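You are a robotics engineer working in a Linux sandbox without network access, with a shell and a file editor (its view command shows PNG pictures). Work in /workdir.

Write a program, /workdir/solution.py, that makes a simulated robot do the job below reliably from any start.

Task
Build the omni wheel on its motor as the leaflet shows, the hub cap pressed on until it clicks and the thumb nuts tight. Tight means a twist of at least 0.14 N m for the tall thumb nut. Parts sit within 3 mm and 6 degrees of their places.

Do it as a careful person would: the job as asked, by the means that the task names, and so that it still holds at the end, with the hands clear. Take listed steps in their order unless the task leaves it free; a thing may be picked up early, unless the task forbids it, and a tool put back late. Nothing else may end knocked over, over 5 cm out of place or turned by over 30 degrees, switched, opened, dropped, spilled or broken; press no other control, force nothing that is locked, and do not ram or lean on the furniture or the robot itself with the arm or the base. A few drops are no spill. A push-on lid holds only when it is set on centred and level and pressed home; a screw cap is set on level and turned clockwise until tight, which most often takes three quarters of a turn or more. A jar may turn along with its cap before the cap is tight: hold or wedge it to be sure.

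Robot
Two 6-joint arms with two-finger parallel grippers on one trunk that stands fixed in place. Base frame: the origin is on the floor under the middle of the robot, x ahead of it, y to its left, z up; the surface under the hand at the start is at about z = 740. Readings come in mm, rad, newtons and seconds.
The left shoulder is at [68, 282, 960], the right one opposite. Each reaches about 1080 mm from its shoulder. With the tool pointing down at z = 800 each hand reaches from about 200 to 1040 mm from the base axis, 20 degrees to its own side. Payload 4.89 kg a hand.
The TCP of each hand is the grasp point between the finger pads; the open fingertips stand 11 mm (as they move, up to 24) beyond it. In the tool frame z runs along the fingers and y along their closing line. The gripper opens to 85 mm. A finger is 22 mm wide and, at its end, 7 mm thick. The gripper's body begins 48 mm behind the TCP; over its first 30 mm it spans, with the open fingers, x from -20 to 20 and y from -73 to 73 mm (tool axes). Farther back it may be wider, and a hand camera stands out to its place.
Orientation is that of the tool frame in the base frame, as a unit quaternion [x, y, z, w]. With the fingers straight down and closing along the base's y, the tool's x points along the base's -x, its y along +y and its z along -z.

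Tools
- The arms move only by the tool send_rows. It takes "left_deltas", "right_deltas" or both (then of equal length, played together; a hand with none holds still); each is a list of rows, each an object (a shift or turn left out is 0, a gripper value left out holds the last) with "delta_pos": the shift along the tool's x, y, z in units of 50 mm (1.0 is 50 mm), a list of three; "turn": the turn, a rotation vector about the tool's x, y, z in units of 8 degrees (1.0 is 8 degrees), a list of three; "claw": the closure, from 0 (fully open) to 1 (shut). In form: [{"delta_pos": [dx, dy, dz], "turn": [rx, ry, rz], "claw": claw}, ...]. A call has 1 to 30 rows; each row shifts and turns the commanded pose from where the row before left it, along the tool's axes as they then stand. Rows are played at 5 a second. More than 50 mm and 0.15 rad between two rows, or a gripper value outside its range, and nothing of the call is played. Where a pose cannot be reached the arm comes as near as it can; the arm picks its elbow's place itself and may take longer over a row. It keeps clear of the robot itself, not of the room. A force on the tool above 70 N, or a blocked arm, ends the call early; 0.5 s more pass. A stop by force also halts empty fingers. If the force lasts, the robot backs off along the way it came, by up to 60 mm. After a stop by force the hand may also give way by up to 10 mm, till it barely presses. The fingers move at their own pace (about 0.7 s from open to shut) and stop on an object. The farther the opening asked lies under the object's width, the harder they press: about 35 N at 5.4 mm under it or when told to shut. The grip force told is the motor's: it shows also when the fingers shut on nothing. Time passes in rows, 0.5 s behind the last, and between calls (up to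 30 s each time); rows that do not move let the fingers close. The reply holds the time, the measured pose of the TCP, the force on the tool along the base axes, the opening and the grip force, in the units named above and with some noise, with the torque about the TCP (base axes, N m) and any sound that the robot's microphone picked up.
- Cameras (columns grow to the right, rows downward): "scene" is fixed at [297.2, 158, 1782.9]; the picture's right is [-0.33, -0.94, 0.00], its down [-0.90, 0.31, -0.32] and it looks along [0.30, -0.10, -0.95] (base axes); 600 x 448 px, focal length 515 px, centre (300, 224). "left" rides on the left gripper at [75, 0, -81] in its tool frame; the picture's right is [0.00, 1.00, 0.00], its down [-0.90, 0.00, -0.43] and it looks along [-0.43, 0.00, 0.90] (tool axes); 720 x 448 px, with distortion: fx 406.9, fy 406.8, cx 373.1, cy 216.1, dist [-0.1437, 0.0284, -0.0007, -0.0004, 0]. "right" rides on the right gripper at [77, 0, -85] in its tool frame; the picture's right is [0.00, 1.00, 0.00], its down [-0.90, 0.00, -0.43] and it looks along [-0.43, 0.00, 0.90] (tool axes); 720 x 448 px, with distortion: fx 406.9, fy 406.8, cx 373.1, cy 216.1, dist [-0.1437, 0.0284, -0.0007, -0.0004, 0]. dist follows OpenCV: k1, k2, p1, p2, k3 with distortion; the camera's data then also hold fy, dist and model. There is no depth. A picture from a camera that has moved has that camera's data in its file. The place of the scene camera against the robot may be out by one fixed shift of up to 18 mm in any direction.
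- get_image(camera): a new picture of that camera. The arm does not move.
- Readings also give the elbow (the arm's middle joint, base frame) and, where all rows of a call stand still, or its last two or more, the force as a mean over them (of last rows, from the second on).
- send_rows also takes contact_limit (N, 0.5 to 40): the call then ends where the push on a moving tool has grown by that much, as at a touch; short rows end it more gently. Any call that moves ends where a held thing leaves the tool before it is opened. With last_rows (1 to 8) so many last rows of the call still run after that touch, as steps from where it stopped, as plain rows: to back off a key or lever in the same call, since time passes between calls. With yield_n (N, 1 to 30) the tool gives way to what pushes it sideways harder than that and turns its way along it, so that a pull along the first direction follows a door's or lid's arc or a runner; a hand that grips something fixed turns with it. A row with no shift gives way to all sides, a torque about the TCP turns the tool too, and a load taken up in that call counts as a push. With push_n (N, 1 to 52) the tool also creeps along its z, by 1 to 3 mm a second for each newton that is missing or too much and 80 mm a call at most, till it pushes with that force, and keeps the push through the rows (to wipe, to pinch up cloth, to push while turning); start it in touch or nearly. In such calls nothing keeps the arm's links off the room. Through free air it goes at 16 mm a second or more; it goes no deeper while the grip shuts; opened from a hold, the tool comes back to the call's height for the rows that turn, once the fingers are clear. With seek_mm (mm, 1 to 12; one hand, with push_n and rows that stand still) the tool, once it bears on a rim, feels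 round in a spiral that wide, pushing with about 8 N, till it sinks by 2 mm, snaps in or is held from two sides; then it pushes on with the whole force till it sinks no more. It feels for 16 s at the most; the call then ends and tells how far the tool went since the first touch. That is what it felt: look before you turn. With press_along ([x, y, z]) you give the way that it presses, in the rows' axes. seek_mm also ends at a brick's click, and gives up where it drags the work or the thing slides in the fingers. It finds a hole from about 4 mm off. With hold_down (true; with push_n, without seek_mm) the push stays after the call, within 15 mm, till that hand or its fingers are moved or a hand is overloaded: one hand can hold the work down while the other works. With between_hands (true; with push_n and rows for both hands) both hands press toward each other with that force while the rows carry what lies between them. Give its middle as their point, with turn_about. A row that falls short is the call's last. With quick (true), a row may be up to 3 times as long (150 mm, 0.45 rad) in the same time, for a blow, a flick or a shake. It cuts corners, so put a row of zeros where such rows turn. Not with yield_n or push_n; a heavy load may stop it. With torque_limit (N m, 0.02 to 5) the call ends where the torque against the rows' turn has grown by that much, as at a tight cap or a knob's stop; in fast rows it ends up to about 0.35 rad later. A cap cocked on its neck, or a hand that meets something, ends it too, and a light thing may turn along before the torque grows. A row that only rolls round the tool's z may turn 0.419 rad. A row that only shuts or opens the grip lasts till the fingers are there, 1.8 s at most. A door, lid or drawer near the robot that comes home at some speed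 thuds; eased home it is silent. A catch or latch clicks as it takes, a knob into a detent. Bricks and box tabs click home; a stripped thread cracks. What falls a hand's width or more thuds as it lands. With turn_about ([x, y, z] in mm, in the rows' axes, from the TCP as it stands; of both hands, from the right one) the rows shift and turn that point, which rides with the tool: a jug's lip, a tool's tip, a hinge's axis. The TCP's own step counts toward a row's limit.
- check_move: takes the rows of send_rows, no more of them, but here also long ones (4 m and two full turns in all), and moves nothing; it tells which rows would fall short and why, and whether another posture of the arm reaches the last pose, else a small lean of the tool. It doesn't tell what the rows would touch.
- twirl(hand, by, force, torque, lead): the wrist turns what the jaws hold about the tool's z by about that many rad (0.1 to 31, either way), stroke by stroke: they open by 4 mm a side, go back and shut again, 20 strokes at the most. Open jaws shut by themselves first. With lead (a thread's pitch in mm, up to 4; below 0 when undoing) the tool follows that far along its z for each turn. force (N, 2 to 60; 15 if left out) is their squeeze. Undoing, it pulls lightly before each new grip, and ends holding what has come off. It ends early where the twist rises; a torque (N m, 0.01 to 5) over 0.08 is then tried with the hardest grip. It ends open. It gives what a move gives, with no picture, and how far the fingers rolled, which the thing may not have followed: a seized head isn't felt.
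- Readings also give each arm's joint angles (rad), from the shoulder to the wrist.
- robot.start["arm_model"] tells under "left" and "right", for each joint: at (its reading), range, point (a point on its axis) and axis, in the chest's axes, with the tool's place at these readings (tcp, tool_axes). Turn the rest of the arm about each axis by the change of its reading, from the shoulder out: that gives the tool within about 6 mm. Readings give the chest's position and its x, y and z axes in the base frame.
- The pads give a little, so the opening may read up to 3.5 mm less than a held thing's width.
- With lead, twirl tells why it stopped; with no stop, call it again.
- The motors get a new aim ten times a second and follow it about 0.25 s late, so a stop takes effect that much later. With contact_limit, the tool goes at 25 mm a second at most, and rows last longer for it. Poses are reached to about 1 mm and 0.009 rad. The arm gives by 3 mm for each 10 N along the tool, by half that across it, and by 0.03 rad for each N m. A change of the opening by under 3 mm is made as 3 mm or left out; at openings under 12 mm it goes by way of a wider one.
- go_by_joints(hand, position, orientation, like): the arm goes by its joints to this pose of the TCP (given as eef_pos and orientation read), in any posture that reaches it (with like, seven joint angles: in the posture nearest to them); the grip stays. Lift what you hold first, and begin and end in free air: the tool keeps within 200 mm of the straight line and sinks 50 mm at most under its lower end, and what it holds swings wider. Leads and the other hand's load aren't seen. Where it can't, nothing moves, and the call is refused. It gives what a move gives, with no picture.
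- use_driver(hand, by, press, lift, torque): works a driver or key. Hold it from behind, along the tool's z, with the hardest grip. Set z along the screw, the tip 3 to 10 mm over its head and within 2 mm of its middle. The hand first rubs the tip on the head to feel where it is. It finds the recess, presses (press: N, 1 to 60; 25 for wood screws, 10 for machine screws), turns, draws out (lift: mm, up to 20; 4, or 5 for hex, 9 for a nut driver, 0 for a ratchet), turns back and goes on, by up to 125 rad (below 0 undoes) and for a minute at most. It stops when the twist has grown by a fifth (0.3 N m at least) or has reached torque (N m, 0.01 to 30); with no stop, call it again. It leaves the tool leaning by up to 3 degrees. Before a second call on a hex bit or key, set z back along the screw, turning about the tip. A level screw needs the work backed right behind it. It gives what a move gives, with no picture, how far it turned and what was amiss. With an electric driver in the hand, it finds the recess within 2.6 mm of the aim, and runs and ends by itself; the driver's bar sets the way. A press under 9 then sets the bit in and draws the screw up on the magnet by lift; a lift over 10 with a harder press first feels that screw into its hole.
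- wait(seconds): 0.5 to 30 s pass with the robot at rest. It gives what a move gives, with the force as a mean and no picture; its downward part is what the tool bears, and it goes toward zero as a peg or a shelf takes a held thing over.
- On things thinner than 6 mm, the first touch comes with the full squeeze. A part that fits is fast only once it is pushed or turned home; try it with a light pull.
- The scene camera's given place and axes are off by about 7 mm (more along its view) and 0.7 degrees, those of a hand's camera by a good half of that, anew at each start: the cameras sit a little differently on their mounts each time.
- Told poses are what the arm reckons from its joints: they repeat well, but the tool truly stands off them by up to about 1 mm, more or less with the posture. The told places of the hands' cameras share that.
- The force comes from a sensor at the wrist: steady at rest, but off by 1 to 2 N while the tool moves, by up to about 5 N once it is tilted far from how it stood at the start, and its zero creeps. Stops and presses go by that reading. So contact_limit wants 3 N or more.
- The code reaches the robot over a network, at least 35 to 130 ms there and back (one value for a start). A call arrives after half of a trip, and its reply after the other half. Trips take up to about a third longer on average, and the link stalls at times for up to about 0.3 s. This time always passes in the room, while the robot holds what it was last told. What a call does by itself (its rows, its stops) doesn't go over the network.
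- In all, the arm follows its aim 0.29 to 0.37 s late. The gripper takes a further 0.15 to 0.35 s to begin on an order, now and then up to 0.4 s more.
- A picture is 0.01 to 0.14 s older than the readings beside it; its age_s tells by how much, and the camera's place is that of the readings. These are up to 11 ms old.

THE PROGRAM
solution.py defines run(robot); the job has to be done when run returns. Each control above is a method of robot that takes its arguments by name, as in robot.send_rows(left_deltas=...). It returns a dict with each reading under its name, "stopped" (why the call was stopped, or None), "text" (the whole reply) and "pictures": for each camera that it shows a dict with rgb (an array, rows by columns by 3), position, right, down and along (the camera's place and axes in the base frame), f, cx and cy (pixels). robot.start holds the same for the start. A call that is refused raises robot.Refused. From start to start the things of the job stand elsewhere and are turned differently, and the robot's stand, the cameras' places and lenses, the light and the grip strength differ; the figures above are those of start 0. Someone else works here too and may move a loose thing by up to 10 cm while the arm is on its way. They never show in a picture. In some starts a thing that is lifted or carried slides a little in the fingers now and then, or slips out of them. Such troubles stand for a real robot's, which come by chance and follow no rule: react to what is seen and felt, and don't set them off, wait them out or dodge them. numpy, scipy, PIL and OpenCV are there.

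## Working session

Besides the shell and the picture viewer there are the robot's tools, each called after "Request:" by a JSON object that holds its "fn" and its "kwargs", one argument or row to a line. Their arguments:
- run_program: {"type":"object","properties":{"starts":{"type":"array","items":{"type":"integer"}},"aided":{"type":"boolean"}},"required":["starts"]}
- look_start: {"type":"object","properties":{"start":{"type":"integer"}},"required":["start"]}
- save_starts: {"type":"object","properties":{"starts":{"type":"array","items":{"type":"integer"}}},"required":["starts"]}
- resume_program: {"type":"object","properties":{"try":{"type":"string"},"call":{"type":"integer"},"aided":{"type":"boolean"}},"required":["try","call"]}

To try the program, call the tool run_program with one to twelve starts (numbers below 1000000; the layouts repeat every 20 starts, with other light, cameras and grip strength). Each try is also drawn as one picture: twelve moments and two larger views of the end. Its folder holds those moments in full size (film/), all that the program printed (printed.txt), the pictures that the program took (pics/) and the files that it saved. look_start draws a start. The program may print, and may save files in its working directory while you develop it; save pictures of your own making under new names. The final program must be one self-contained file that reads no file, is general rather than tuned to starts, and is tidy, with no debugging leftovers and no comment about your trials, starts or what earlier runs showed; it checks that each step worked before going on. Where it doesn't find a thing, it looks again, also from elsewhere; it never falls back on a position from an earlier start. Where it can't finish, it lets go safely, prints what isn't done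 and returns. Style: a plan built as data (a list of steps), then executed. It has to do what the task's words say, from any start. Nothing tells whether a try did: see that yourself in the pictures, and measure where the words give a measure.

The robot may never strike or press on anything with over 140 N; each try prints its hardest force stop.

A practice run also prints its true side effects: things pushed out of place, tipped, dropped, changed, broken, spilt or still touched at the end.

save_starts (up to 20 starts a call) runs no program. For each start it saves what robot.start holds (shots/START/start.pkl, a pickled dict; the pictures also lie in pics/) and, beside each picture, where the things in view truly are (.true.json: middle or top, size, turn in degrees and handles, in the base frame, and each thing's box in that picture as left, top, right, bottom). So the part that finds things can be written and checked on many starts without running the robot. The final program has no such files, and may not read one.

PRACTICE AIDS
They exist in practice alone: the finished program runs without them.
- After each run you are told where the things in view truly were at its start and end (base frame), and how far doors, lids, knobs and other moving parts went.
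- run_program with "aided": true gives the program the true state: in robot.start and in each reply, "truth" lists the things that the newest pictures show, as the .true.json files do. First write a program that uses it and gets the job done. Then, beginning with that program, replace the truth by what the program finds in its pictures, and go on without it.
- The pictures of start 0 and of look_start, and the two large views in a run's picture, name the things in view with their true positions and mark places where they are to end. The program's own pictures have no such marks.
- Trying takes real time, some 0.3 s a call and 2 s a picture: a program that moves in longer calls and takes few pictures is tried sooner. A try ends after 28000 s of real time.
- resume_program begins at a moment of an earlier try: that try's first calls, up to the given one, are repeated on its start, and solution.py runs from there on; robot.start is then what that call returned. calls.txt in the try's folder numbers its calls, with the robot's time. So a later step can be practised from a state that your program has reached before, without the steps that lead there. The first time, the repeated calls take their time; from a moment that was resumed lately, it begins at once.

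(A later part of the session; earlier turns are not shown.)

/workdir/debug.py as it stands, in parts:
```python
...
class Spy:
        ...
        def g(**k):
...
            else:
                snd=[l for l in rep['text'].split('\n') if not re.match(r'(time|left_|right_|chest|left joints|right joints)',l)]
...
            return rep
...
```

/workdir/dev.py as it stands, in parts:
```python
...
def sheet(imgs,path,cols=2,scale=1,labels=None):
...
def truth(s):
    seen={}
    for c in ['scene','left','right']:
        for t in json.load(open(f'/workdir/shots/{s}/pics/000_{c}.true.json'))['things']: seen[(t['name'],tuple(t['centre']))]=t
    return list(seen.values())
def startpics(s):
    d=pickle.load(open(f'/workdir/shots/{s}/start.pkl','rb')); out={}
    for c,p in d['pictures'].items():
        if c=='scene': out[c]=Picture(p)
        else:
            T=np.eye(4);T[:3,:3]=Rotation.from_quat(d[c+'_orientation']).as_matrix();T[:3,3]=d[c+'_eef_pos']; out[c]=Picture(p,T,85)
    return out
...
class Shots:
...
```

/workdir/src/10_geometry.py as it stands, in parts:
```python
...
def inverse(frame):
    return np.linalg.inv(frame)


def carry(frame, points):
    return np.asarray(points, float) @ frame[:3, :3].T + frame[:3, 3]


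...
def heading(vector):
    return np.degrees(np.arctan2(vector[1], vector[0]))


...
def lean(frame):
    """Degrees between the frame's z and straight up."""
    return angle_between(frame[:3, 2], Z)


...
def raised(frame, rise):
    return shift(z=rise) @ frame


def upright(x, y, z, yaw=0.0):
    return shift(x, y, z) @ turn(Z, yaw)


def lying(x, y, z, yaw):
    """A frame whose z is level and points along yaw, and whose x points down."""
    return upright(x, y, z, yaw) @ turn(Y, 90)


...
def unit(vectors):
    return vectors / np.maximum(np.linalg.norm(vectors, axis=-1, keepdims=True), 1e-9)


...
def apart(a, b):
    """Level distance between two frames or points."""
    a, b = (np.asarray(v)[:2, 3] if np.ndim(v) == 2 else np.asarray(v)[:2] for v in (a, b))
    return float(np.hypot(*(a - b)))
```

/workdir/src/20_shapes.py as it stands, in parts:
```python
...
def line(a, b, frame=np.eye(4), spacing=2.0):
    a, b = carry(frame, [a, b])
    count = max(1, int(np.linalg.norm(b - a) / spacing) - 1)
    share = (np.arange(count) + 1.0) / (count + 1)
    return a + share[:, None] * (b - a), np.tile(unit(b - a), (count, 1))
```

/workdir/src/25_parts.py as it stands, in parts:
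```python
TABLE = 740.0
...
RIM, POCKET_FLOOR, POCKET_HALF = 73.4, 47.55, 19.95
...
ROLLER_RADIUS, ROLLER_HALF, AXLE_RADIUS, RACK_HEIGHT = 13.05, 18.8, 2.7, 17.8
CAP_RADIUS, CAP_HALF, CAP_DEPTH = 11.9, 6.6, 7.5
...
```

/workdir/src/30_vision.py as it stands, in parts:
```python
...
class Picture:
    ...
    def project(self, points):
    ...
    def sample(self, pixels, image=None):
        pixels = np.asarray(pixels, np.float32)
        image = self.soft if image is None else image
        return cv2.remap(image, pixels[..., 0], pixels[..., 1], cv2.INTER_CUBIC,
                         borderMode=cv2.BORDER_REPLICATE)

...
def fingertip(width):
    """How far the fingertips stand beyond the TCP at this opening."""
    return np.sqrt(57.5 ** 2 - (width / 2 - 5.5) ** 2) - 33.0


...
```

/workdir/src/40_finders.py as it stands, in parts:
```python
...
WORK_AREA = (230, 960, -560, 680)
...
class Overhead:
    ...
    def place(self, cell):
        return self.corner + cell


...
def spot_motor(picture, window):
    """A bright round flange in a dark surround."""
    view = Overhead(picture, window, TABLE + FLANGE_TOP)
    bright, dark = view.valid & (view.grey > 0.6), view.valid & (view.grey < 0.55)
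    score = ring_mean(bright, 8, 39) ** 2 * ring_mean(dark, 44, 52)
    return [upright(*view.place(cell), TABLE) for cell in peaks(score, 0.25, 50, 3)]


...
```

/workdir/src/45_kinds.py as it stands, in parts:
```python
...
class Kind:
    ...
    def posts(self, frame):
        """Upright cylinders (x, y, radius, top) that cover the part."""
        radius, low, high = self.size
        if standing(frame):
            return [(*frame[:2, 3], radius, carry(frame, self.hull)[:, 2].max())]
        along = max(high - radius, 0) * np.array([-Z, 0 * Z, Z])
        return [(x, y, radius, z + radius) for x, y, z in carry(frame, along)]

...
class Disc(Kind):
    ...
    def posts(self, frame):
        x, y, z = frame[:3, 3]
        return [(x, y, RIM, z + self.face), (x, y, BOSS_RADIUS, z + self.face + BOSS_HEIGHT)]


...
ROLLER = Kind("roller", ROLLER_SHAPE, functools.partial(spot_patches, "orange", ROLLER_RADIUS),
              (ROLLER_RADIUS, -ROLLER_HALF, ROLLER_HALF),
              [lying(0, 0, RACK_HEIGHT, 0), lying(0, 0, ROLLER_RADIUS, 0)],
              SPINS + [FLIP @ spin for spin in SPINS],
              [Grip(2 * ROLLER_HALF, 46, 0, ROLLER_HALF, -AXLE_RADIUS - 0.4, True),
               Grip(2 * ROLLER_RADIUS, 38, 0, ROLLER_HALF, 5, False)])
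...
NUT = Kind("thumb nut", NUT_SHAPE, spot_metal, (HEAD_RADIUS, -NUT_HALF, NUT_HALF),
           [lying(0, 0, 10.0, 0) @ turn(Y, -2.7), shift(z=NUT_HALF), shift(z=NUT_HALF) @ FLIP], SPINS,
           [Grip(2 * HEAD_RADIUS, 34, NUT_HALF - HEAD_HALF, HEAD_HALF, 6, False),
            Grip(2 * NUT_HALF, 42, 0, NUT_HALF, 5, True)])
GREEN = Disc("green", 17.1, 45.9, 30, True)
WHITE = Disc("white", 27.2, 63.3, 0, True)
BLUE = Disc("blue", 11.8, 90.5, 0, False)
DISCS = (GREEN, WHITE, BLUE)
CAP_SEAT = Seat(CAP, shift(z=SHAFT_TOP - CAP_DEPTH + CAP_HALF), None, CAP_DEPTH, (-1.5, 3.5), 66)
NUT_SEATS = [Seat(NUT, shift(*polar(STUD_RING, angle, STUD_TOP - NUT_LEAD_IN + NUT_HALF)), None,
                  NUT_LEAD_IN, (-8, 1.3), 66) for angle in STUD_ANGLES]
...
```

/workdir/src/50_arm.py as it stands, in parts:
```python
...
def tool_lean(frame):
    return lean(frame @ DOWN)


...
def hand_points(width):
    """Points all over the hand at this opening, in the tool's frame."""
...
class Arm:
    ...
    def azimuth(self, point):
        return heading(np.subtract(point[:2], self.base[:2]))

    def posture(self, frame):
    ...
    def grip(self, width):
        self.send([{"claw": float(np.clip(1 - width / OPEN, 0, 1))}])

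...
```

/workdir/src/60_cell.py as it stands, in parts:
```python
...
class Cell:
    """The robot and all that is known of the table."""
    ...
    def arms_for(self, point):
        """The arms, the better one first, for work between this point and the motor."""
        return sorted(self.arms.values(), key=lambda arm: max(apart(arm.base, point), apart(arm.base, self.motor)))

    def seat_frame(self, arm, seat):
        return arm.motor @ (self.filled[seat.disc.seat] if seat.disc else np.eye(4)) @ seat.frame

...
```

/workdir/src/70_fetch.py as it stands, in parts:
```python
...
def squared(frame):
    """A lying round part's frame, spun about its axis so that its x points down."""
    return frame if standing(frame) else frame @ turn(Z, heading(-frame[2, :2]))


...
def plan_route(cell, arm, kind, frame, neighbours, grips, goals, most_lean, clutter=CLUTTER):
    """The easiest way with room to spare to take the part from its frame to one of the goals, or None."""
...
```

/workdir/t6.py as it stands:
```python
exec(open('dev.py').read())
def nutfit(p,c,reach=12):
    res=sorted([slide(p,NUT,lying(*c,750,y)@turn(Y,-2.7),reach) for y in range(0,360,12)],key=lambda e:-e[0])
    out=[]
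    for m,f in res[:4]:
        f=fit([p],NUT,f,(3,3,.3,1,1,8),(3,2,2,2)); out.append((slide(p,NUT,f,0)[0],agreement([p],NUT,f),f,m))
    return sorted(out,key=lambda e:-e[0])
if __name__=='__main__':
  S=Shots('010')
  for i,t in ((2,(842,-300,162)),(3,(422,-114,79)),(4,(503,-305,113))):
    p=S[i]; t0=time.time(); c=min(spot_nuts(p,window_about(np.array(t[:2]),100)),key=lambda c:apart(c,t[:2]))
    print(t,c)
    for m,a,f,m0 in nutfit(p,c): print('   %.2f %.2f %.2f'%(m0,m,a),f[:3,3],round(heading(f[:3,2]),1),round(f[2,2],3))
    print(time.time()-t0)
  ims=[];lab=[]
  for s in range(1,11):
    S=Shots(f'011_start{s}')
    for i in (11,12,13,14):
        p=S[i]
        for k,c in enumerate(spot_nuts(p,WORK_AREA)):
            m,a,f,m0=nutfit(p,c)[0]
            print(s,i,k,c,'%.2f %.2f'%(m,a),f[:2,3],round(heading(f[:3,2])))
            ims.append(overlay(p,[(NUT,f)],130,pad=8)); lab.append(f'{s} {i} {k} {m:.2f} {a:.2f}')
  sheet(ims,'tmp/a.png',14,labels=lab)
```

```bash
    frame = fit([picture], shape, known, (1, 1, 0.1, 0.05, 0.05, 0.5), (4, 3, 2, 2))
    note("wheel", inverse(known) @ frame, agreement([picture], shape, frame))
    return frame @ inverse(known) if agreement([picture], shape, frame) > 0.55 else np.eye(4)


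def aligned(place, load, target):
    """The tool frame nearest to place that brings the load to the target."""
    frame = place @ load.held
    step = min((gap(frame, target @ twin) for twin in load.kind.twins), key=lambda step: np.linalg.norm(step[3:]))
    if load.kind.round:
        step[3:] -= frame[:3, 2] * (frame[:3, 2] @ step[3:])
    return nudge(frame, step) @ inverse(load.held)


def insert(cell, arm, seat, place):
    """Carries the load over its seat, lowers it by touch, and lets go once it is all the way in."""
    kind, hover = seat.kind, seat.entry + 12
    cell.travel(arm, raised(place, hover))
    for ahead, aside in WIGGLES:
        picture = arm.look()
        if review_load(arm, picture) and kind is NUT:
            raise Trouble("the thumb nut slid in the fingers")
        error = wheel_shift(cell, arm, picture) if kind.round else np.eye(4)
        goal = aligned(place, arm.load, error @ cell.seat_frame(arm, seat))
        if tool_lean(goal) > seat.lean + 4:
            raise Trouble(f"the {kind.name} sits askew in the fingers")
        goal = shift(*polar(ahead, heading(goal[:3, 1]) - 90) + aside * goal[:3, 1]) @ goal
        arm.settle(raised(goal, seat.entry + 2), 0.45)
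        note("settled", gap(raised(goal, seat.entry + 2), arm.frame)[:3] @ goal[:3, :3])
        cell.begun.add(seat)
        limit, pace = (4, 1) if kind.round else (12, 2)
        hit = arm.feel_down(arm.frame[2, 3] - goal[2, 3] + 0.8, limit, pace)
        height = arm.frame[2, 3] - goal[2, 3]
        note("down", hit, gap(goal, arm.frame)[:3], arm.readings[arm.name + "_ft_force"])
        if height < seat.play[1]:
            arm.release()
            return
        arm.move(raised(arm.aim, hover - height), pace=8)
    raise Trouble(f"the {kind.name} does not go in")


def shows_seated(cell, arm, seat, picture):
    """Whether the picture shows a part in the seat. If so, its frame is noted."""
    expected, (low, high) = cell.seat_frame(arm, seat), seat.play
    shape = cell.screened(arm, seat.kind.shape, expected)
    slack = (0.2, 0.2, 5, 2, 2, 2) if seat.kind.round else (5, 5, 5, 3, 3, 3)
    frames = [fit([picture], shape, raised(expected, rise), slack, (4, 3, 2, 2, 2)) for rise in np.arange(0, low, -3)]
    frame = max(frames, key=lambda frame: agreement([picture], shape, frame))
    seated = (agreement([picture], shape, frame) > 0.6 and apart(frame, expected) < 1.8
              and low - 1 < frame[2, 3] - expected[2, 3] < high + 1
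              and angle_between(frame[:3, 2], expected[:3, 2]) < 5)
    note("seated", seat.kind.name, seated, gap(expected, frame)[:3], angle_between(frame[:3, 2], expected[:3, 2]), agreement([picture], shape, frame))
    if seated:
        cell.filled[seat] = inverse(arm.motor) @ frame
    return seated


def inspect(cell, arm, seat):
    """Looks at the seat, from a second side if need be; true if its part is in it."""
    cell.filled.pop(seat, None)
    kind, picture = seat.kind, None
    point = cell.seat_frame(arm, seat)[:3, 3]
    yaw = arm.posture(arm.aim).yaw if kind is ROLLER else arm.azimuth(point)
    distance, slant = 180 + 0.8 * kind.size[0], 40 if kind in (CAP, NUT) else LENS_SLANT
    for _ in range(2):
        picture = cell.view(arm, point, yaw, distance, slant, unlike=picture)
        if shows_seated(cell, arm, seat, picture):
            return True
    return False


# ---------------------------------------------------------------- the steps

TIGHT = 0.2  # N m


def wheel_arm(cell):
    return cell.arms_for(cell.motor)[0]


def fill(cell, seat):
    """Puts a part into the seat, unless one is found there."""
    if seat in cell.begun and inspect(cell, wheel_arm(cell), seat):
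        return
    cell.begun.discard(seat)
    arm, place = fetch(cell, seat)
    insert(cell, arm, seat, place)
    if not inspect(cell, arm, seat):
        cell.leads[seat.kind].insert(0, Lead(cell.seat_frame(arm, seat)[:3, 3], True))
        raise Trouble(f"the {seat.kind.name} does not sit right")


def check_rollers(cell, disc):
    """Looks that all of the disc's pockets are still filled, and fills those that are not."""
    arm = wheel_arm(cell)
    point = cell.seat_frame(arm, disc.seat)[:3, 3] + disc.face * Z
    picture = cell.view(arm, point, arm.azimuth(point), 230, 15)
    for seat in [seat for seat in disc.pockets if not shows_seated(cell, arm, seat, picture)]:
        fill(cell, seat)


def cover(cell, disc, lower):
    """Lays a disc on the rollers of the lower one, once these are all in place."""
    if disc.seat in cell.begun and inspect(cell, wheel_arm(cell), disc.seat):
        return
    if not any(lead.astray for lead in cell.leads[disc]) or disc.seat in cell.begun:
        check_rollers(cell, lower)
    fill(cell, disc.seat)


def press_cap(cell):
    """Pushes the cap on with the shut fingers, harder each time, until it clicks."""
    if CAP_SEAT not in cell.filled:
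        fill(cell, CAP_SEAT)
    arm = wheel_arm(cell)
    top = cell.seat_frame(arm, CAP_SEAT)[:3, 3] + CAP_HALF * Z
    over = pointing_down(top + (fingertip(0) + 6) * Z, arm.azimuth(top))
    cell.travel(arm, raised(over, 10))
    arm.grip(0)
    arm.sounds.clear()
    for force in (25, 33, 40):
        arm.settle(over, 0.7)
        hit = arm.feel_down(22, force, pace=1)
        note("press", force, hit, gap(over, arm.frame)[:3], arm.sounds)
        if re.search("snap|click", " ".join(arm.sounds)):
            break
    clicked = re.search("snap|click", " ".join(arm.sounds))
    arm.move(raised(over, 10), pace=8)
    if not inspect(cell, arm, CAP_SEAT):
        raise Trouble("the hub cap is not on the shaft")
    if not clicked and cell.filled[CAP_SEAT][2, 3] > CAP_SEAT.frame[2, 3] + 0.7:
        raise Trouble("the hub cap did not click")


def tighten(cell, seat):
    """Spins a nut down its stud from above, with the fingertips clear of the cap, until it takes the twist."""
    if seat not in cell.filled:
        fill(cell, seat)
    arm = wheel_arm(cell)
    stud = cell.seat_frame(arm, seat)[:3, 3]
    point = np.r_[stud[:2], cell.seat_frame(arm, CAP_SEAT)[2, 3] + CAP_HALF + 2 + fingertip(2 * HEAD_RADIUS)]
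    come_down(cell, arm, pointing_down(point, arm.azimuth(point) + 40), 31)
    for _ in range(6):
        stopped = arm.call("twirl", hand=arm.name, by=31, force=15, torque=TIGHT, lead=1.0)
        note("twirl", stopped, arm.frame[:3, 3] - point, arm.posture(arm.frame).roll, arm.width, arm.readings[arm.name + "_joint angles"][-1])
        arm.aim = arm.frame
        if stopped:
            break
        arm.settle(pointing_down(point, arm.posture(arm.aim).yaw), 0.7)
    arm.follow([raised(arm.aim, 20)], 7)
    if not inspect(cell, arm, seat):
        cell.leads[NUT].insert(0, Lead(stud, True))
        raise Trouble("the thumb nut is not on its stud")
    gap_under = cell.filled[seat][2, 3] - NUT_HALF - cell.filled[BLUE.seat][2, 3] - BLUE.face
    note("gap under", gap_under, arm.sounds)
    if "rose to the torque" not in (stopped or "") or gap_under > 2:
        raise Trouble("the thumb nut is not tight")


def withdraw(cell):
    for arm in cell.arms.values():
        cell.park(arm)


E
cat > src/90_plan.py <<'E'
# ---------------------------------------------------------------- the plan

Step = collections.namedtuple("Step", "title action arguments")

PLAN = [
    Step("find the motor", survey, ()),
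    Step("learn the right camera", calibrate, ("right",)),
    Step("learn the left camera", calibrate, ("left",)),
    Step("lay the green disc", fill, (GREEN.seat,)),
    *[Step(f"lay lower roller {n}", fill, (seat,)) for n, seat in enumerate(GREEN.pockets, 1)],
    Step("lay the white disc", cover, (WHITE, GREEN)),
    *[Step(f"lay upper roller {n}", fill, (seat,)) for n, seat in enumerate(WHITE.pockets, 1)],
    Step("lay the blue disc", cover, (BLUE, WHITE)),
    Step("set the hub cap on", fill, (CAP_SEAT,)),
    Step("press the hub cap home", press_cap, ()),
    *[step for n, seat in enumerate(NUT_SEATS, 1) for step in (
        Step(f"set thumb nut {n} on", fill, (seat,)),
        Step(f"tighten thumb nut {n}", tighten, (seat,)))],
    *[Step(f"check that thumb nut {n} is still tight", tighten, (seat,)) for n, seat in enumerate(NUT_SEATS[:-1], 1)],
    Step("take the hands away", withdraw, ()),
]
TRIES = 7


def empty_hands(cell):
    """Puts back what is still held, and keeps a lead to what has fallen."""
    for arm in cell.arms.values():
        load, arm.load = arm.load, None
        if load:
            arm.grip(0)
            if abs(arm.width - load.grip.width) < 4 or (load.kind.round and arm.width > 5):
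                arm.load = load._replace(grip=load.grip._replace(width=arm.width))
                put_down(cell, arm, load.origin)
                continue
            below = (arm.frame @ load.held)[:3, 3]
            below[2] = roof(below[None], cell.posts(), 10)[0]
            cell.leads[load.kind].insert(0, Lead(below, True))
        if arm.width < OPEN - 10:
            arm.grip(arm.width + 8)


def attempt(cell, step, tries):
    """Tries a step until it works, emptying the hands after each failure; false if it never does."""
    for _ in range(tries):
        try:
            step.action(cell, *step.arguments)
            return True
        except (Trouble, cell.robot.Refused) as trouble:
            print(f"{step.title}: {trouble}")
            note("!! TROUBLE", step.title, trouble)
            if step.action is not empty_hands:
                attempt(cell, Step("empty the hands", empty_hands, ()), 3)
    return False


def run(robot):
    cell = Cell(robot)
    undone = list(PLAN)
    while undone and attempt(cell, undone[0], TRIES):
        undone.pop(0)
    if undone:
        attempt(cell, PLAN[-1], 2)
        print("Not done: " + "; ".join(step.title for step in undone[:-1] or undone))
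    else:
        print("The wheel is built.")
E
cat > debug.py <<'E'


import pickle, time, traceback
np.set_printoptions(precision=2,suppress=True,linewidth=250,legacy='1.25')
DBG={'n':0,'shots':[], 't0':time.time(),'t':0,'truth':None}
def in_axes(g,axes): return np.r_[g[:3]@axes,np.degrees(g[3:])@axes]
def note(*a):
    out=[]
    for v in a:
        if isinstance(v,np.ndarray) and v.shape==(4,4): v=np.r_[v[:3,3],Rotation.from_matrix(v[:3,:3]).as_euler('xyz',degrees=True)]
        elif isinstance(v,(list,tuple)) and len(v) and all(isinstance(x,(float,np.floating)) for x in v): v=np.array(v)
        elif isinstance(v,(float,np.floating)): v=round(float(v),2)
        out.append(str(v).replace('array',''))
    print(f"[c{DBG['n']} p{len(DBG['shots'])-1} t{DBG['t']:.0f}]",*out)
class Spy:
    def __init__(s,r): s.r=r; s.start=r.start; s.Refused=r.Refused
    def __getattr__(s,name):
        f=getattr(s.r,name)
        def g(**k):
            DBG['n']+=1; rep=f(**k); DBG['t']=rep.get('time',DBG['t'])
            if name=='get_image': DBG['truth']=rep.get('truth')
            else:
                snd=[l for l in rep['text'].split('\n') if not re.match(r'(time|left_|right_|chest|left joints|right joints)',l)]
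                if snd: note('   >>',name,' | '.join(snd)[:400].replace('the force on the tool changed by as much as was asked; the commanded pose now lies on the row\'s line, as far along as the tool got','touch'))
            return rep
        return g
_Pinit=Picture.__init__
def _init(self,data,tool=None,width=None,mount=np.eye(4)):
    _Pinit(self,data,tool,width,mount)
    d=dict(data); d['rgb']=cv2.imencode('.png',np.asarray(data['rgb']))[1]; d['truth']=DBG['truth']
    DBG['shots'].append((d,tool,width,mount,DBG['n']))
Picture.__init__=_init
def dump():
    pickle.dump(DBG['shots'],open('shots.pkl','wb'))
    print('real time',round(time.time()-DBG['t0']),'cpu',round(time.process_time()))
def _named():
    N={'ROLLER':ROLLER,'CAP':CAP,'NUT':NUT,'CAP_SEAT':CAP_SEAT}
    for i,s in enumerate(NUT_SEATS): N[f'N{i}']=s
    for d in DISCS:
        N[d.name]=d; N[d.name+'s']=d.seat
        for i,s in enumerate(d.pockets): N[d.name+str(i)]=s
    return N
def _enc(v):
    for k,o in _named().items():
        if v is o: return '@'+k
    if isinstance(v,Lead): return ('LEAD',v.point,v.astray)
    if isinstance(v,dict): return {_enc(k):_enc(x) for k,x in v.items()}
    if isinstance(v,(list,set)): return type(v)(_enc(x) for x in v)
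    return v
def _dec(v):
    if isinstance(v,str) and v[:1]=='@': return _named()[v[1:]]
    if isinstance(v,tuple) and len(v)==3 and isinstance(v[0],str) and v[0]=='LEAD': return Lead(*v[1:])
    if isinstance(v,dict): return {_dec(k):_dec(x) for k,x in v.items()}
    if isinstance(v,(list,set)): return type(v)(_dec(x) for x in v)
    return v
def checkpoint(cell,title):
    st={'arms':{n:{k:v for k,v in a.__dict__.items() if k not in('robot','readings')} for n,a in cell.arms.items()},
        'readings':{k:v for k,v in cell.arms['left'].readings.items() if k not in('pictures','truth')},'title':title,
        'cell':{k:v for k,v in cell.__dict__.items() if k not in('robot','arms','overview')}}
    DBG.setdefault('ck',{})[DBG['n']]=pickle.dumps(_enc(st)); note('== next:',title)
    pickle.dump(DBG['ck'],open('ck.pkl','wb'))
def restore(robot,blob,n):
    import base64
    st=_dec(pickle.loads(base64.b64decode(blob)))
    spy=Spy(robot); spy.start=dict(st['readings']); spy.start.update({k:v for k,v in robot.start.items() if k!='pictures'})
    cell=Cell(spy); leads=cell.leads; cell.__dict__.update(st['cell']); leads.update(cell.leads); cell.leads=leads
    for n_,d in st['arms'].items(): cell.arms[n_].__dict__.update(d)
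    DBG['n']=n
    return cell,st['title']
def run(robot):
    if 'BLOB' in globals():
        cell,title=restore(robot,BLOB,NCALL); steps=PLAN[[s.title for s in PLAN].index(title):]
    else: cell,steps=Cell(Spy(robot)),PLAN
    try:
        if 'custom' in globals(): steps=custom(cell,steps)
        for step in steps:
            checkpoint(cell,step.title)
            if not attempt(cell,step,globals().get('DTRIES',4)): note('GAVE UP',step.title); attempt(cell,PLAN[-1],2); break
        else: note('ALL DONE')
    except Exception: print(traceback.format_exc())
    dump()
E
echo "" > main_t.py; sh mk.sh; python3 -m pyflakes solution.py 2>&1 | head; wc -l src/*.py
```

```text
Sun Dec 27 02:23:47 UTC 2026
python3.13: No module named pyflakes
  106 src/10_geometry.py
   85 src/20_shapes.py
   45 src/25_parts.py
  188 src/30_vision.py
   95 src/40_finders.py
  110 src/45_kinds.py
  183 src/50_arm.py
  142 src/60_cell.py
   89 src/65_calibrate.py
  229 src/70_fetch.py
  191 src/80_steps.py
   65 src/90_plan.py
 1528 total
```

```bash
cd /workdir && cat > offl.py <<'E'
exec(open('dev.py').read())
def in_axes(g,axes): return np.r_[g[:3]@axes,np.degrees(g[3:])@axes]
class Fake:
    Refused=KeyError
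    def __init__(s,n=0): s.start=pickle.load(open(f'/workdir/shots/{n}/start.pkl','rb'))
def fakecell(xy,stage=0,back=900):
    c=Cell(Fake()); c.motor=upright(*xy,TABLE); c.back=back
    for a in c.arms.values(): a.motor=c.motor
    seq=[GREEN.seat,*GREEN.pockets,WHITE.seat,*WHITE.pockets,BLUE.seat,CAP_SEAT,*NUT_SEATS]
    for s in seq[:stage]:
        f=c.seat_frame(c.arms['left'],s)
        if s in NUT_SEATS: f=raised(f,-5.5)
        c.filled[s]=inverse(c.motor)@f; c.begun.add(s)
    return c,seq[stage] if stage<len(seq) else None
def tryroute(c,seat,frame,nb=()):
    for arm in c.arms_for(frame):
        goals=[c.seat_frame(arm,seat)@t for t in seat.kind.twins]
        r=plan_route(c,arm,seat.kind,frame,nb,seat.kind.grips[:1],goals,seat.lean)
        if r: return arm,r
    return None,None
E
cat > tmp/s4.py <<'E'
exec(open('offl.py').read())
c,_=fakecell((605,40))
for n,a in c.arms.items(): print(a.posture(a.frame)[:4], a.readings[n+'_joint angles'], a.posture(a.frame).wrist_joints)
print(len(hand_points(40)))
for s in range(20):
    T=truth(s); m=spot_motor(startpics(s)['scene'],WORK_AREA)[0][:2,3]
    if s in (10,14,15,19): m={10:(605,90),14:(605,90),15:(605,90),19:(605,40)}[s]
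    m=np.round((np.array(m)-(555,-10))/50)*50+(555,-10)
    rs=sorted([t for t in T if 'roller' in t['name']],key=lambda t:(min(apart(t['centre'],m),150),t['centre'][1]))
    ds=sorted([t for t in T if 'disc' in t['name']],key=lambda t:-t['centre'][1])
    back=max(d['centre'][0] for d in ds)+RIM
    out=[];t0=time.time()
    for d,disc,st in zip(ds,DISCS,(0,7,14)):
        c,seat=fakecell(m,st,back); a,r=tryroute(c,seat,upright(*d['centre'][:2],TABLE,d['yaw']))
        out.append((a.name[0],round(r.effort,1)) if r else None)
    F=[lying(*t['centre'][:2],TABLE+RACK_HEIGHT,t['yaw']) for t in rs]
    for i,f in enumerate(F):
        c,seat=fakecell(m,1+i+(i>5),back); a,r=tryroute(c,seat,f,[p for g in F[i+1:] if apart(g,f)<140 for p in ROLLER.posts(g)])
        out.append(a.name[0]+str(round(r.effort)) if r else None)
    for t in T:
        if 'cap' in t['name']:
            c,seat=fakecell(m,15,back); a,r=tryroute(c,seat,upright(*t['centre'][:2],TABLE+CAP_HALF)); out.append((a.name[0],round(r.effort,1)) if r else None)
    print(s,m,[round(apart(f,m)) for f in F[:2]],out,round(time.time()-t0,1))
rng=np.random.default_rng(0)
import collections
C=collections.Counter()
for k in range(150):
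    m=(555+50*rng.integers(4),-10+50*rng.integers(5)); p=(rng.uniform(330,870),rng.uniform(-435,60)); h=rng.uniform(0,360)
    if apart(p,m)<95: continue
    c,seat=fakecell(m,16+k%3,rng.uniform(820,950)); f=squared(upright(*p,TABLE,h)@NUT.rests[0]); t0=time.time()
    a,r=tryroute(c,seat,f)
    if r:
        C[(a.name,round(np.degrees(np.arcsin(-r.grasp[2,0]))/5)*5)]+=1
        if k<25: print(m,np.round(p),round(h),k%3,a.name,round(r.effort),'pitch',round(np.degrees(np.arcsin(-r.grasp[2,0]))),'place',round(tool_lean(r.place)),round(heading(r.place[:3,2])),np.round(a.posture(r.place)[:3]),round(time.time()-t0,1))
    else:
        a=c.arms_for(f)[0]; spot=np.r_[np.array(m)+220*unit(a.base[:2]-m),TABLE]
        goals=[upright(*spot,a.azimuth(spot)+180+sw)@rest@tw for sw in (0,-40,40) for rest in NUT.rests if lean(rest)<135 for tw in NUT.twins]
        r=plan_route(c,a,NUT,f,[],NUT.grips,goals,50,15); C['relay' if r else 'none']+=1
        print('   relay',m,np.round(p),round(h),round(apart(p,m)),round(c.back),r and (round(r.effort),r.grip.ends),round(time.time()-t0,1))
print(C)
E
python3 tmp/s4.py
```

```text
(np.float64(203.45582380408507), np.float64(611.5441761959149), np.float64(-3.342643236242236), np.float64(1.3322676295501878e-15)) [-0.059, 0.328, 0.0, 1.452, 1.78, 1.571, -0.059] [[ 687.1   323.3  1281.2 ]
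 [ 587.27  317.47 1281.2 ]
 [ 579.52  450.24 1281.2 ]]
(np.float64(204.0), np.float64(552.5828090343855), np.float64(-6.847067975944422), np.float64(8.881784197001252e-16)) [0.117, 0.178, 0.0, 1.658, 1.836, 1.571, 0.117] [[ 594.2  -222.   1275.  ]
 [ 494.91 -233.92 1275.  ]
 [ 510.77 -365.97 1275.  ]]
2078
0 [605.  40.] [279, 277] [('l', np.float64(1.2)), ('l', np.float64(1.4)), ('r', np.float64(1.0)), 'r0', 'r2', 'r2', 'r0', 'r2', 'r2', 'l2', 'l3', 'l2', 'l2', 'l3', 'l2', ('r', np.float64(0.1))] 0.1
1 [555. 140.] [273, 268] [('l', np.float64(1.0)), ('l', np.float64(1.0)), ('r', np.float64(1.2)), 'l2', None, 'l1', 'l2', 'l3', 'l1', 'l1', 'l2', 'l1', 'l1', 'l2', 'l1', ('r', np.float64(0.2))] 0.2
2 [555.  90.] [136, 274] [('l', np.float64(1.2)), ('l', np.float64(1.2)), ('r', np.float64(1.4)), 'l2', 'r2', 'r2', 'l2', None, 'l1', 'r1', 'l24', 'r22', 'l2', 'l3', 'l2', ('r', np.float64(0.2))] 0.3
3 [555. 140.] [118, 255] [('l', np.float64(0.8)), ('l', np.float64(1.4)), ('r', np.float64(1.1)), None, None, None, 'l2', 'l2', 'l1', 'l1', 'l2', 'l2', 'l1', 'l2', 'l1', ('l', np.float64(0.2))] 0.4
4 [705.  40.] [137, 141] [('l', np.float64(1.1)), ('l', np.float64(1.9)), ('r', np.float64(1.1)), 'r11', None, 'r25', 'r1', 'r2', 'l1', 'l1', 'l2', 'l2', None, 'l3', 'l2', ('l', np.float64(0.2))] 0.4
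5 [605.  40.] [277, 276] [('l', np.float64(1.5)), ('l', np.float64(1.4)), ('r', np.float64(1.2)), 'r0', 'r2', 'r2', 'r0', 'r2', 'r2', 'l2', 'l3', 'l2', 'l1', 'l3', 'l1', ('r', np.float64(0.2))] 0.1
6 [655.  90.] [275, 276] [('l', np.float64(1.1)), ('l', np.float64(1.5)), ('r', np.float64(1.3)), 'r0', 'r2', 'r2', 'r0', 'l2', 'r2', 'l1', 'l2', 'l2', 'l1', 'l3', 'l2', ('l', np.float64(0.3))] 0.1
7 [605.  40.] [105, 144] [('l', np.float64(0.9)), ('l', np.float64(1.2)), ('r', np.float64(0.9)), None, 'l3', 'r2', 'r0', 'l3', 'r2', None, None, 'l1', 'l1', 'l2', 'l1', ('r', np.float64(0.3))] 0.4
8 [555. -10.] [306, 300] [('l', np.float64(1.4)), ('r', np.float64(0.7)), ('r', np.float64(1.5)), 'r0', 'r2', None, None, 'r2', 'r2', 'r1', None, 'l2', 'l2', 'l3', 'l2', ('r', np.float64(16.5))] 1.9
9 [605.  40.] [126, 127] [('l', np.float64(1.5)), ('l', np.float64(1.3)), ('r', np.float64(1.2)), 'l24', 'r37', 'r2', 'r0', 'r2', 'r2', 'l1', 'l2', 'l1', 'l1', 'l2', 'l1', ('r', np.float64(0.1))] 0.2
10 [605.  90.] [46, 84] [('l', np.float64(1.5)), ('l', np.float64(1.5)), ('r', np.float64(1.3)), None, None, 'l2', 'l9', None, 'l2', 'l1', 'l2', 'l2', 'l1', 'l3', 'l2', ('r', np.float64(0.2))] 0.4
11 [605. -10.] [298, 293] [('l', np.float64(0.8)), ('r', np.float64(1.1)), ('r', np.float64(1.2)), 'r0', 'r2', 'r2', None, 'r2', 'r1', 'l1', 'l2', None, 'l1', 'l3', 'l1', ('r', np.float64(0.2))] 0.3
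12 [605. 140.] [138, 252] [('l', np.float64(1.3)), ('l', np.float64(1.2)), ('r', np.float64(0.9)), 'l19', 'l3', 'l1', 'l2', 'l2', 'l1', 'l1', 'l2', 'l1', 'l0', 'l2', 'l1', ('l', np.float64(0.3))] 0.1
13 [605.  40.] [131, 137] [('l', np.float64(1.3)), ('l', np.float64(1.4)), ('r', np.float64(0.9)), None, 'r18', 'r2', 'r0', 'r2', 'r2', 'r1', 'l2', 'l1', 'l1', 'l2', 'l1', ('r', np.float64(0.1))] 0.2
14 [605.  90.] [117, 140] [('l', np.float64(1.3)), ('l', np.float64(1.4)), ('r', np.float64(1.2)), None, None, 'r2', 'r0', 'r2', 'r2', 'l1', 'r1', 'l2', 'l1', 'l2', 'l1', ('r', np.float64(0.3))] 0.3
15 [605.  90.] [80, 94] [('l', np.float64(1.2)), ('l', np.float64(1.5)), ('r', np.float64(1.1)), None, None, 'l17', 'l7', 'r2', 'l1', 'l1', 'l2', 'l1', 'l1', 'l2', 'l1', ('l', np.float64(0.2))] 0.3
16 [605.  40.] [133, 135] [('l', np.float64(1.2)), ('l', np.float64(1.0)), ('r', np.float64(1.5)), 'r17', 'r12', None, None, 'r2', 'r2', 'r1', 'l2', 'l1', 'l1', 'l3', 'l2', ('r', np.float64(0.1))] 0.3
17 [655.  90.] [131, 291] [('l', np.float64(1.0)), ('l', np.float64(1.5)), ('r', np.float64(1.0)), 'l3', None, None, 'r1', 'l2', 'l1', 'l1', 'l2', 'l1', 'l1', 'l2', 'l1', ('r', np.float64(0.1))] 0.3
18 [555.  90.] [112, 124] [('l', np.float64(1.1)), ('l', np.float64(1.2)), ('r', np.float64(1.3)), None, None, 'l2', 'r1', 'l2', 'r2', 'l1', 'l2', 'l1', None, 'l3', 'l1', ('r', np.float64(0.3))] 0.4
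19 [605.  40.] [38, 46] [('l', np.float64(0.7)), ('l', np.float64(1.4)), ('r', np.float64(1.1)), None, None, None, None, None, None, None, None, 'l2', 'l1', 'l3', 'l2', ('r', np.float64(0.3))] 0.9
(np.int64(705), np.int64(140)) [ 476. -415.] 6 0 right 32 pitch -42 place 45 0 [126. 656. -29.] 0.1
(np.int64(655), np.int64(190)) [658. -74.] 196 1 left 32 pitch 27 place 60 -105 [ 56. 556.  42.] 0.2
(np.int64(605), np.int64(190)) [331. -11.] 12 2 left 32 pitch -42 place 45 15 [123. 367.  31.] 0.2
(np.int64(705), np.int64(-10)) [ 796. -167.] 108 0 right 64 pitch -22 place 65 15 [179. 516.  -4.] 0.1
(np.int64(605), np.int64(-10)) [ 397. -103.] 233 1 right 32 pitch 27 place 60 -90 [ 31. 784.  28.] 0.1
   relay (np.int64(705), np.int64(40)) [868.  51.] 247 164 905 (2, True) 0.2
(np.int64(705), np.int64(140)) [ 540. -368.] 260 0 right 33 pitch -42 place 45 0 [126. 656. -29.] 0.2
(np.int64(655), np.int64(40)) [ 639. -276.] 214 2 right 33 pitch 27 place 60 105 [ 27. 563. -74.] 0.1
(np.int64(705), np.int64(40)) [ 811. -323.] 224 0 right 34 pitch -42 place 45 0 [139. 586. -24.] 0.2
   relay (np.int64(605), np.int64(190)) [ 755. -317.] 316 528 828 (2, True) 0.1
(np.int64(655), np.int64(40)) [ 411. -212.] 287 2 left 34 pitch -32 place 55 15 [ 80. 503.  38.] 0.1
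(np.int64(705), np.int64(-10)) [ 548. -337.] 33 0 right 32 pitch -42 place 45 0 [146. 553. -20.] 0.2
(np.int64(705), np.int64(40)) [ 693. -336.] 339 1 right 34 pitch -32 place 55 -15 [ 75. 597. -41.] 0.1
(np.int64(605), np.int64(190)) [ 600. -225.] 223 0 right 33 pitch 27 place 60 135 [ 36. 779. -50.] 0.1
(np.int64(655), np.int64(190)) [578. -60.] 179 1 left 32 pitch 27 place 60 -105 [ 56. 556.  42.] 0.2
(np.int64(555), np.int64(140)) [554. -71.] 256 2 left 33 pitch -42 place 45 15 [108. 365.  39.] 0.2
   relay (np.int64(555), np.int64(-10)) [724.  24.] 348 172 822 (3, True) 0.2
(np.int64(555), np.int64(190)) [860.  39.] 54 1 left 41 pitch -22 place 65 -15 [ 19. 219.  -6.] 0.1
(np.int64(605), np.int64(190)) [ 774. -197.] 84 2 right 32 pitch -42 place 45 45 [184. 511.   7.] 0.2
(np.int64(555), np.int64(190)) [ 474. -168.] 159 0 left 31 pitch 27 place 60 165 [ 62. 753.  -2.] 0.1
(np.int64(655), np.int64(-10)) [ 725. -131.] 10 1 right 33 pitch -32 place 55 -15 [ 76. 526. -40.] 0.1
   relay (np.int64(605), np.int64(-10)) [ 739. -181.] 334 218 829 (2, True) 0.2
(np.int64(605), np.int64(190)) [ 366. -265.] 155 0 left 31 pitch 27 place 60 -165 [ 50. 765.   9.] 0.1
   relay (np.int64(705), np.int64(-10)) [550.  15.] 16 158 927 (3, True) 0.2
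   relay (np.int64(605), np.int64(-10)) [ 860. -152.] 2 292 920 (3, True) 0.1
   relay (np.int64(655), np.int64(-10)) [ 642. -137.] 346 128 829 (3, True) 0.2
   relay (np.int64(705), np.int64(90)) [ 864. -344.] 347 463 924 (3, True) 0.1
   relay (np.int64(705), np.int64(-10)) [ 796. -156.] 174 172 937 (1, False) 0.1
   relay (np.int64(555), np.int64(-10)) [649. -90.] 49 123 861 (4, True) 0.2
   relay (np.int64(555), np.int64(90)) [433.  48.] 39 129 879 (5, False) 0.2
   relay (np.int64(655), np.int64(140)) [ 859. -151.] 354 355 929 (3, True) 0.1
   relay (np.int64(605), np.int64(90)) [ 862. -223.] 303 405 831 (2, True) 0.1
   relay (np.int64(555), np.int64(190)) [ 839. -305.] 4 571 883 (3, False) 0.1
   relay (np.int64(555), np.int64(-10)) [855.   9.] 346 300 899 (3, True) 0.1
   relay (np.int64(705), np.int64(140)) [ 779. -307.] 55 453 846 (2, True) 0.1
   relay (np.int64(605), np.int64(140)) [501.   5.] 96 170 821 (2, True) 0.2
   relay (np.int64(555), np.int64(90)) [ 843. -420.] 24 586 824 (3, True) 0.1
   relay (np.int64(605), np.int64(140)) [565.  51.] 154 97 929 (28, True) 0.3
   relay (np.int64(605), np.int64(190)) [839. -38.] 44 327 836 (3, True) 0.1
Counter({('right', -40): 44, ('right', 25): 25, ('left', 25): 20, 'relay': 20, ('left', -40): 18, ('right', -30): 7, ('left', -30): 4, ('left', -20): 3, ('right', -20): 2, ('right', -25): 2, ('left', 20): 1})
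```

```bash
cd /workdir && cat runs/012_start0/printed.txt | head -20; tail -30 runs/012_start0/solution.py; cat t7.py
```

```text
real time 31 cpu 0
        'readings':{k:v for k,v in cell.arms[0].readings.items() if k!='pictures'},
        'cell':{k:v for k,v in cell.__dict__.items() if k not in('robot','arms','overview')}}
    def enc(v):
        if isinstance(v,dict): return {(('@'+k.tag) if hasattr(k,'tag') else k):enc(x) for k,x in v.items()}
        return v
    DBG.setdefault('ck',{})[DBG['n']]=pickle.dumps(enc(st)); note('== checkpoint',tag,DBG['n'])
    pickle.dump(DBG['ck'],open('ck.pkl','wb'))
for _n,_v in list(globals().items()):
    if type(_v).__name__ in('Disc','Kind'): _v.tag=_n
def restore(robot,blob,n):
    import base64
    def dec(v):
        if isinstance(v,dict): return {(globals()[k[1:]] if isinstance(k,str) and k[:1]=='@' else k):dec(x) for k,x in v.items()}
        return v
    st=dec(pickle.loads(base64.b64decode(blob)))
    spy=Spy(robot); spy.start=dict(st['readings']); spy.start.update({k:v for k,v in robot.start.items() if k!='pictures'})
    cell=Cell(spy); cell.__dict__.update(st['cell'])
    for a,d in zip(cell.arms,st['arms']): a.__dict__.update(d)
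    DBG['n']=n
    return cell
def run(robot):
    cell = Cell(Spy(robot)); L,R=cell.arms; M=[]
    try:
        g=pointing_down((0,0,0),90,64.5); g[:3,3]=np.array([520,230,1060])-carry(g@LENS,430*Z)
        R.move(raised(R.aim,60),g)
        for yaw,w in ((0,36),(-90,36),(-90,85),(-90,50)):
            L.move(pointing_down((520,230,960),yaw)); L.grip(w); L.move(L.aim); R.look(); M.append(L.frame)
    except Exception: print(traceback.format_exc())
    pickle.dump(M,open('meta.pkl','wb'))
    dump()
exec(open('t6.py').read().split("if __name__")[0])
ims=[]
for s in range(1,11):
    S=Shots(f'011_start{s}')
    nuts=[]
    for i in (11,12,13,14):
        p=S[i]
        for c in spot_nuts(p,WORK_AREA):
            m,a,f,m0=nutfit(p,c)[0]
            if a>0.62 and p.shows(f[:3,3]+polar(20,np.arange(0,360,45))).all(): nuts.append((m*a,f))
    out=[]
    for sc,f in sorted(nuts,key=lambda e:-e[0]):
        if all(apart(f,g)>15 for _,g in out): out.append((sc,f))
    mo=[float(v) for v in re.findall(r'motor \[\s*(\S+)\s+(\S+)',open(f'runs/011_start{s}/printed.txt').read())[0]]
    print(s,[(round(sc,2),f[:2,3].round().tolist(),round(heading(f[:3,2])),round(apart(f,mo))) for sc,f in out])
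    p=S[0]; r=[]
    for k,c in enumerate(spot_nuts(p,WORK_AREA)):
        m=max(slide(p,NUT,lying(*c,750,y),8)[0] for y in range(0,360,20))
        r.append(('%s%.2f'%('*' if any(apart(c,f)<35 for _,f in out) else '',m)))
    print('    scene',r)
    im=p.rgb.copy()
    for c in spot_nuts(p,WORK_AREA): cv2.circle(im,tuple(p.project(np.r_[c,750]).astype(int)),12,(255,0,255),1)
    ims.append(im)
sheet(ims,'tmp/a.png',3,1)
```

```bash
cd /workdir && cat > tmp/s5.py <<'E'
exec(open('dev.py').read())
S=Shots('012'); M=pickle.load(open('runs/012_start0/meta.pkl','rb'))
ims=[]
for i,w in ((3,50),(1,36)):
    p=S[i]; T=M[i]
    y,z=np.meshgrid(np.arange(-90,90,.25),np.arange(-130,40,.25))
    side=np.sign(carry(inverse(T),p.eye)[0])
    P=carry(T,np.stack([np.full(y.shape,15.*side),y,z],-1))
    im=np.clip(p.sample(p.project(P),p.rgb),0,255)
    im=(255*(im/255)**0.55).astype(np.uint8).copy()
    tip=fingertip(w)
    for yy in range(-80,81,10): cv2.line(im,(int((yy+90)*4),0),(int((yy+90)*4),680),(0,200,200) if yy else (255,0,0),1)
    for k in range(0,150,10): cv2.line(im,(0,int((tip-k+130)*4)),(720,int((tip-k+130)*4)),(0,200,200),1); cv2.putText(im,str(k),(2,int((tip-k+130)*4)),0,.4,(255,0,0))
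    ims.append(im)
sheet(ims,'tmp/a.png',2)
E
python3 tmp/s5.py
```

```text
(no output)
```

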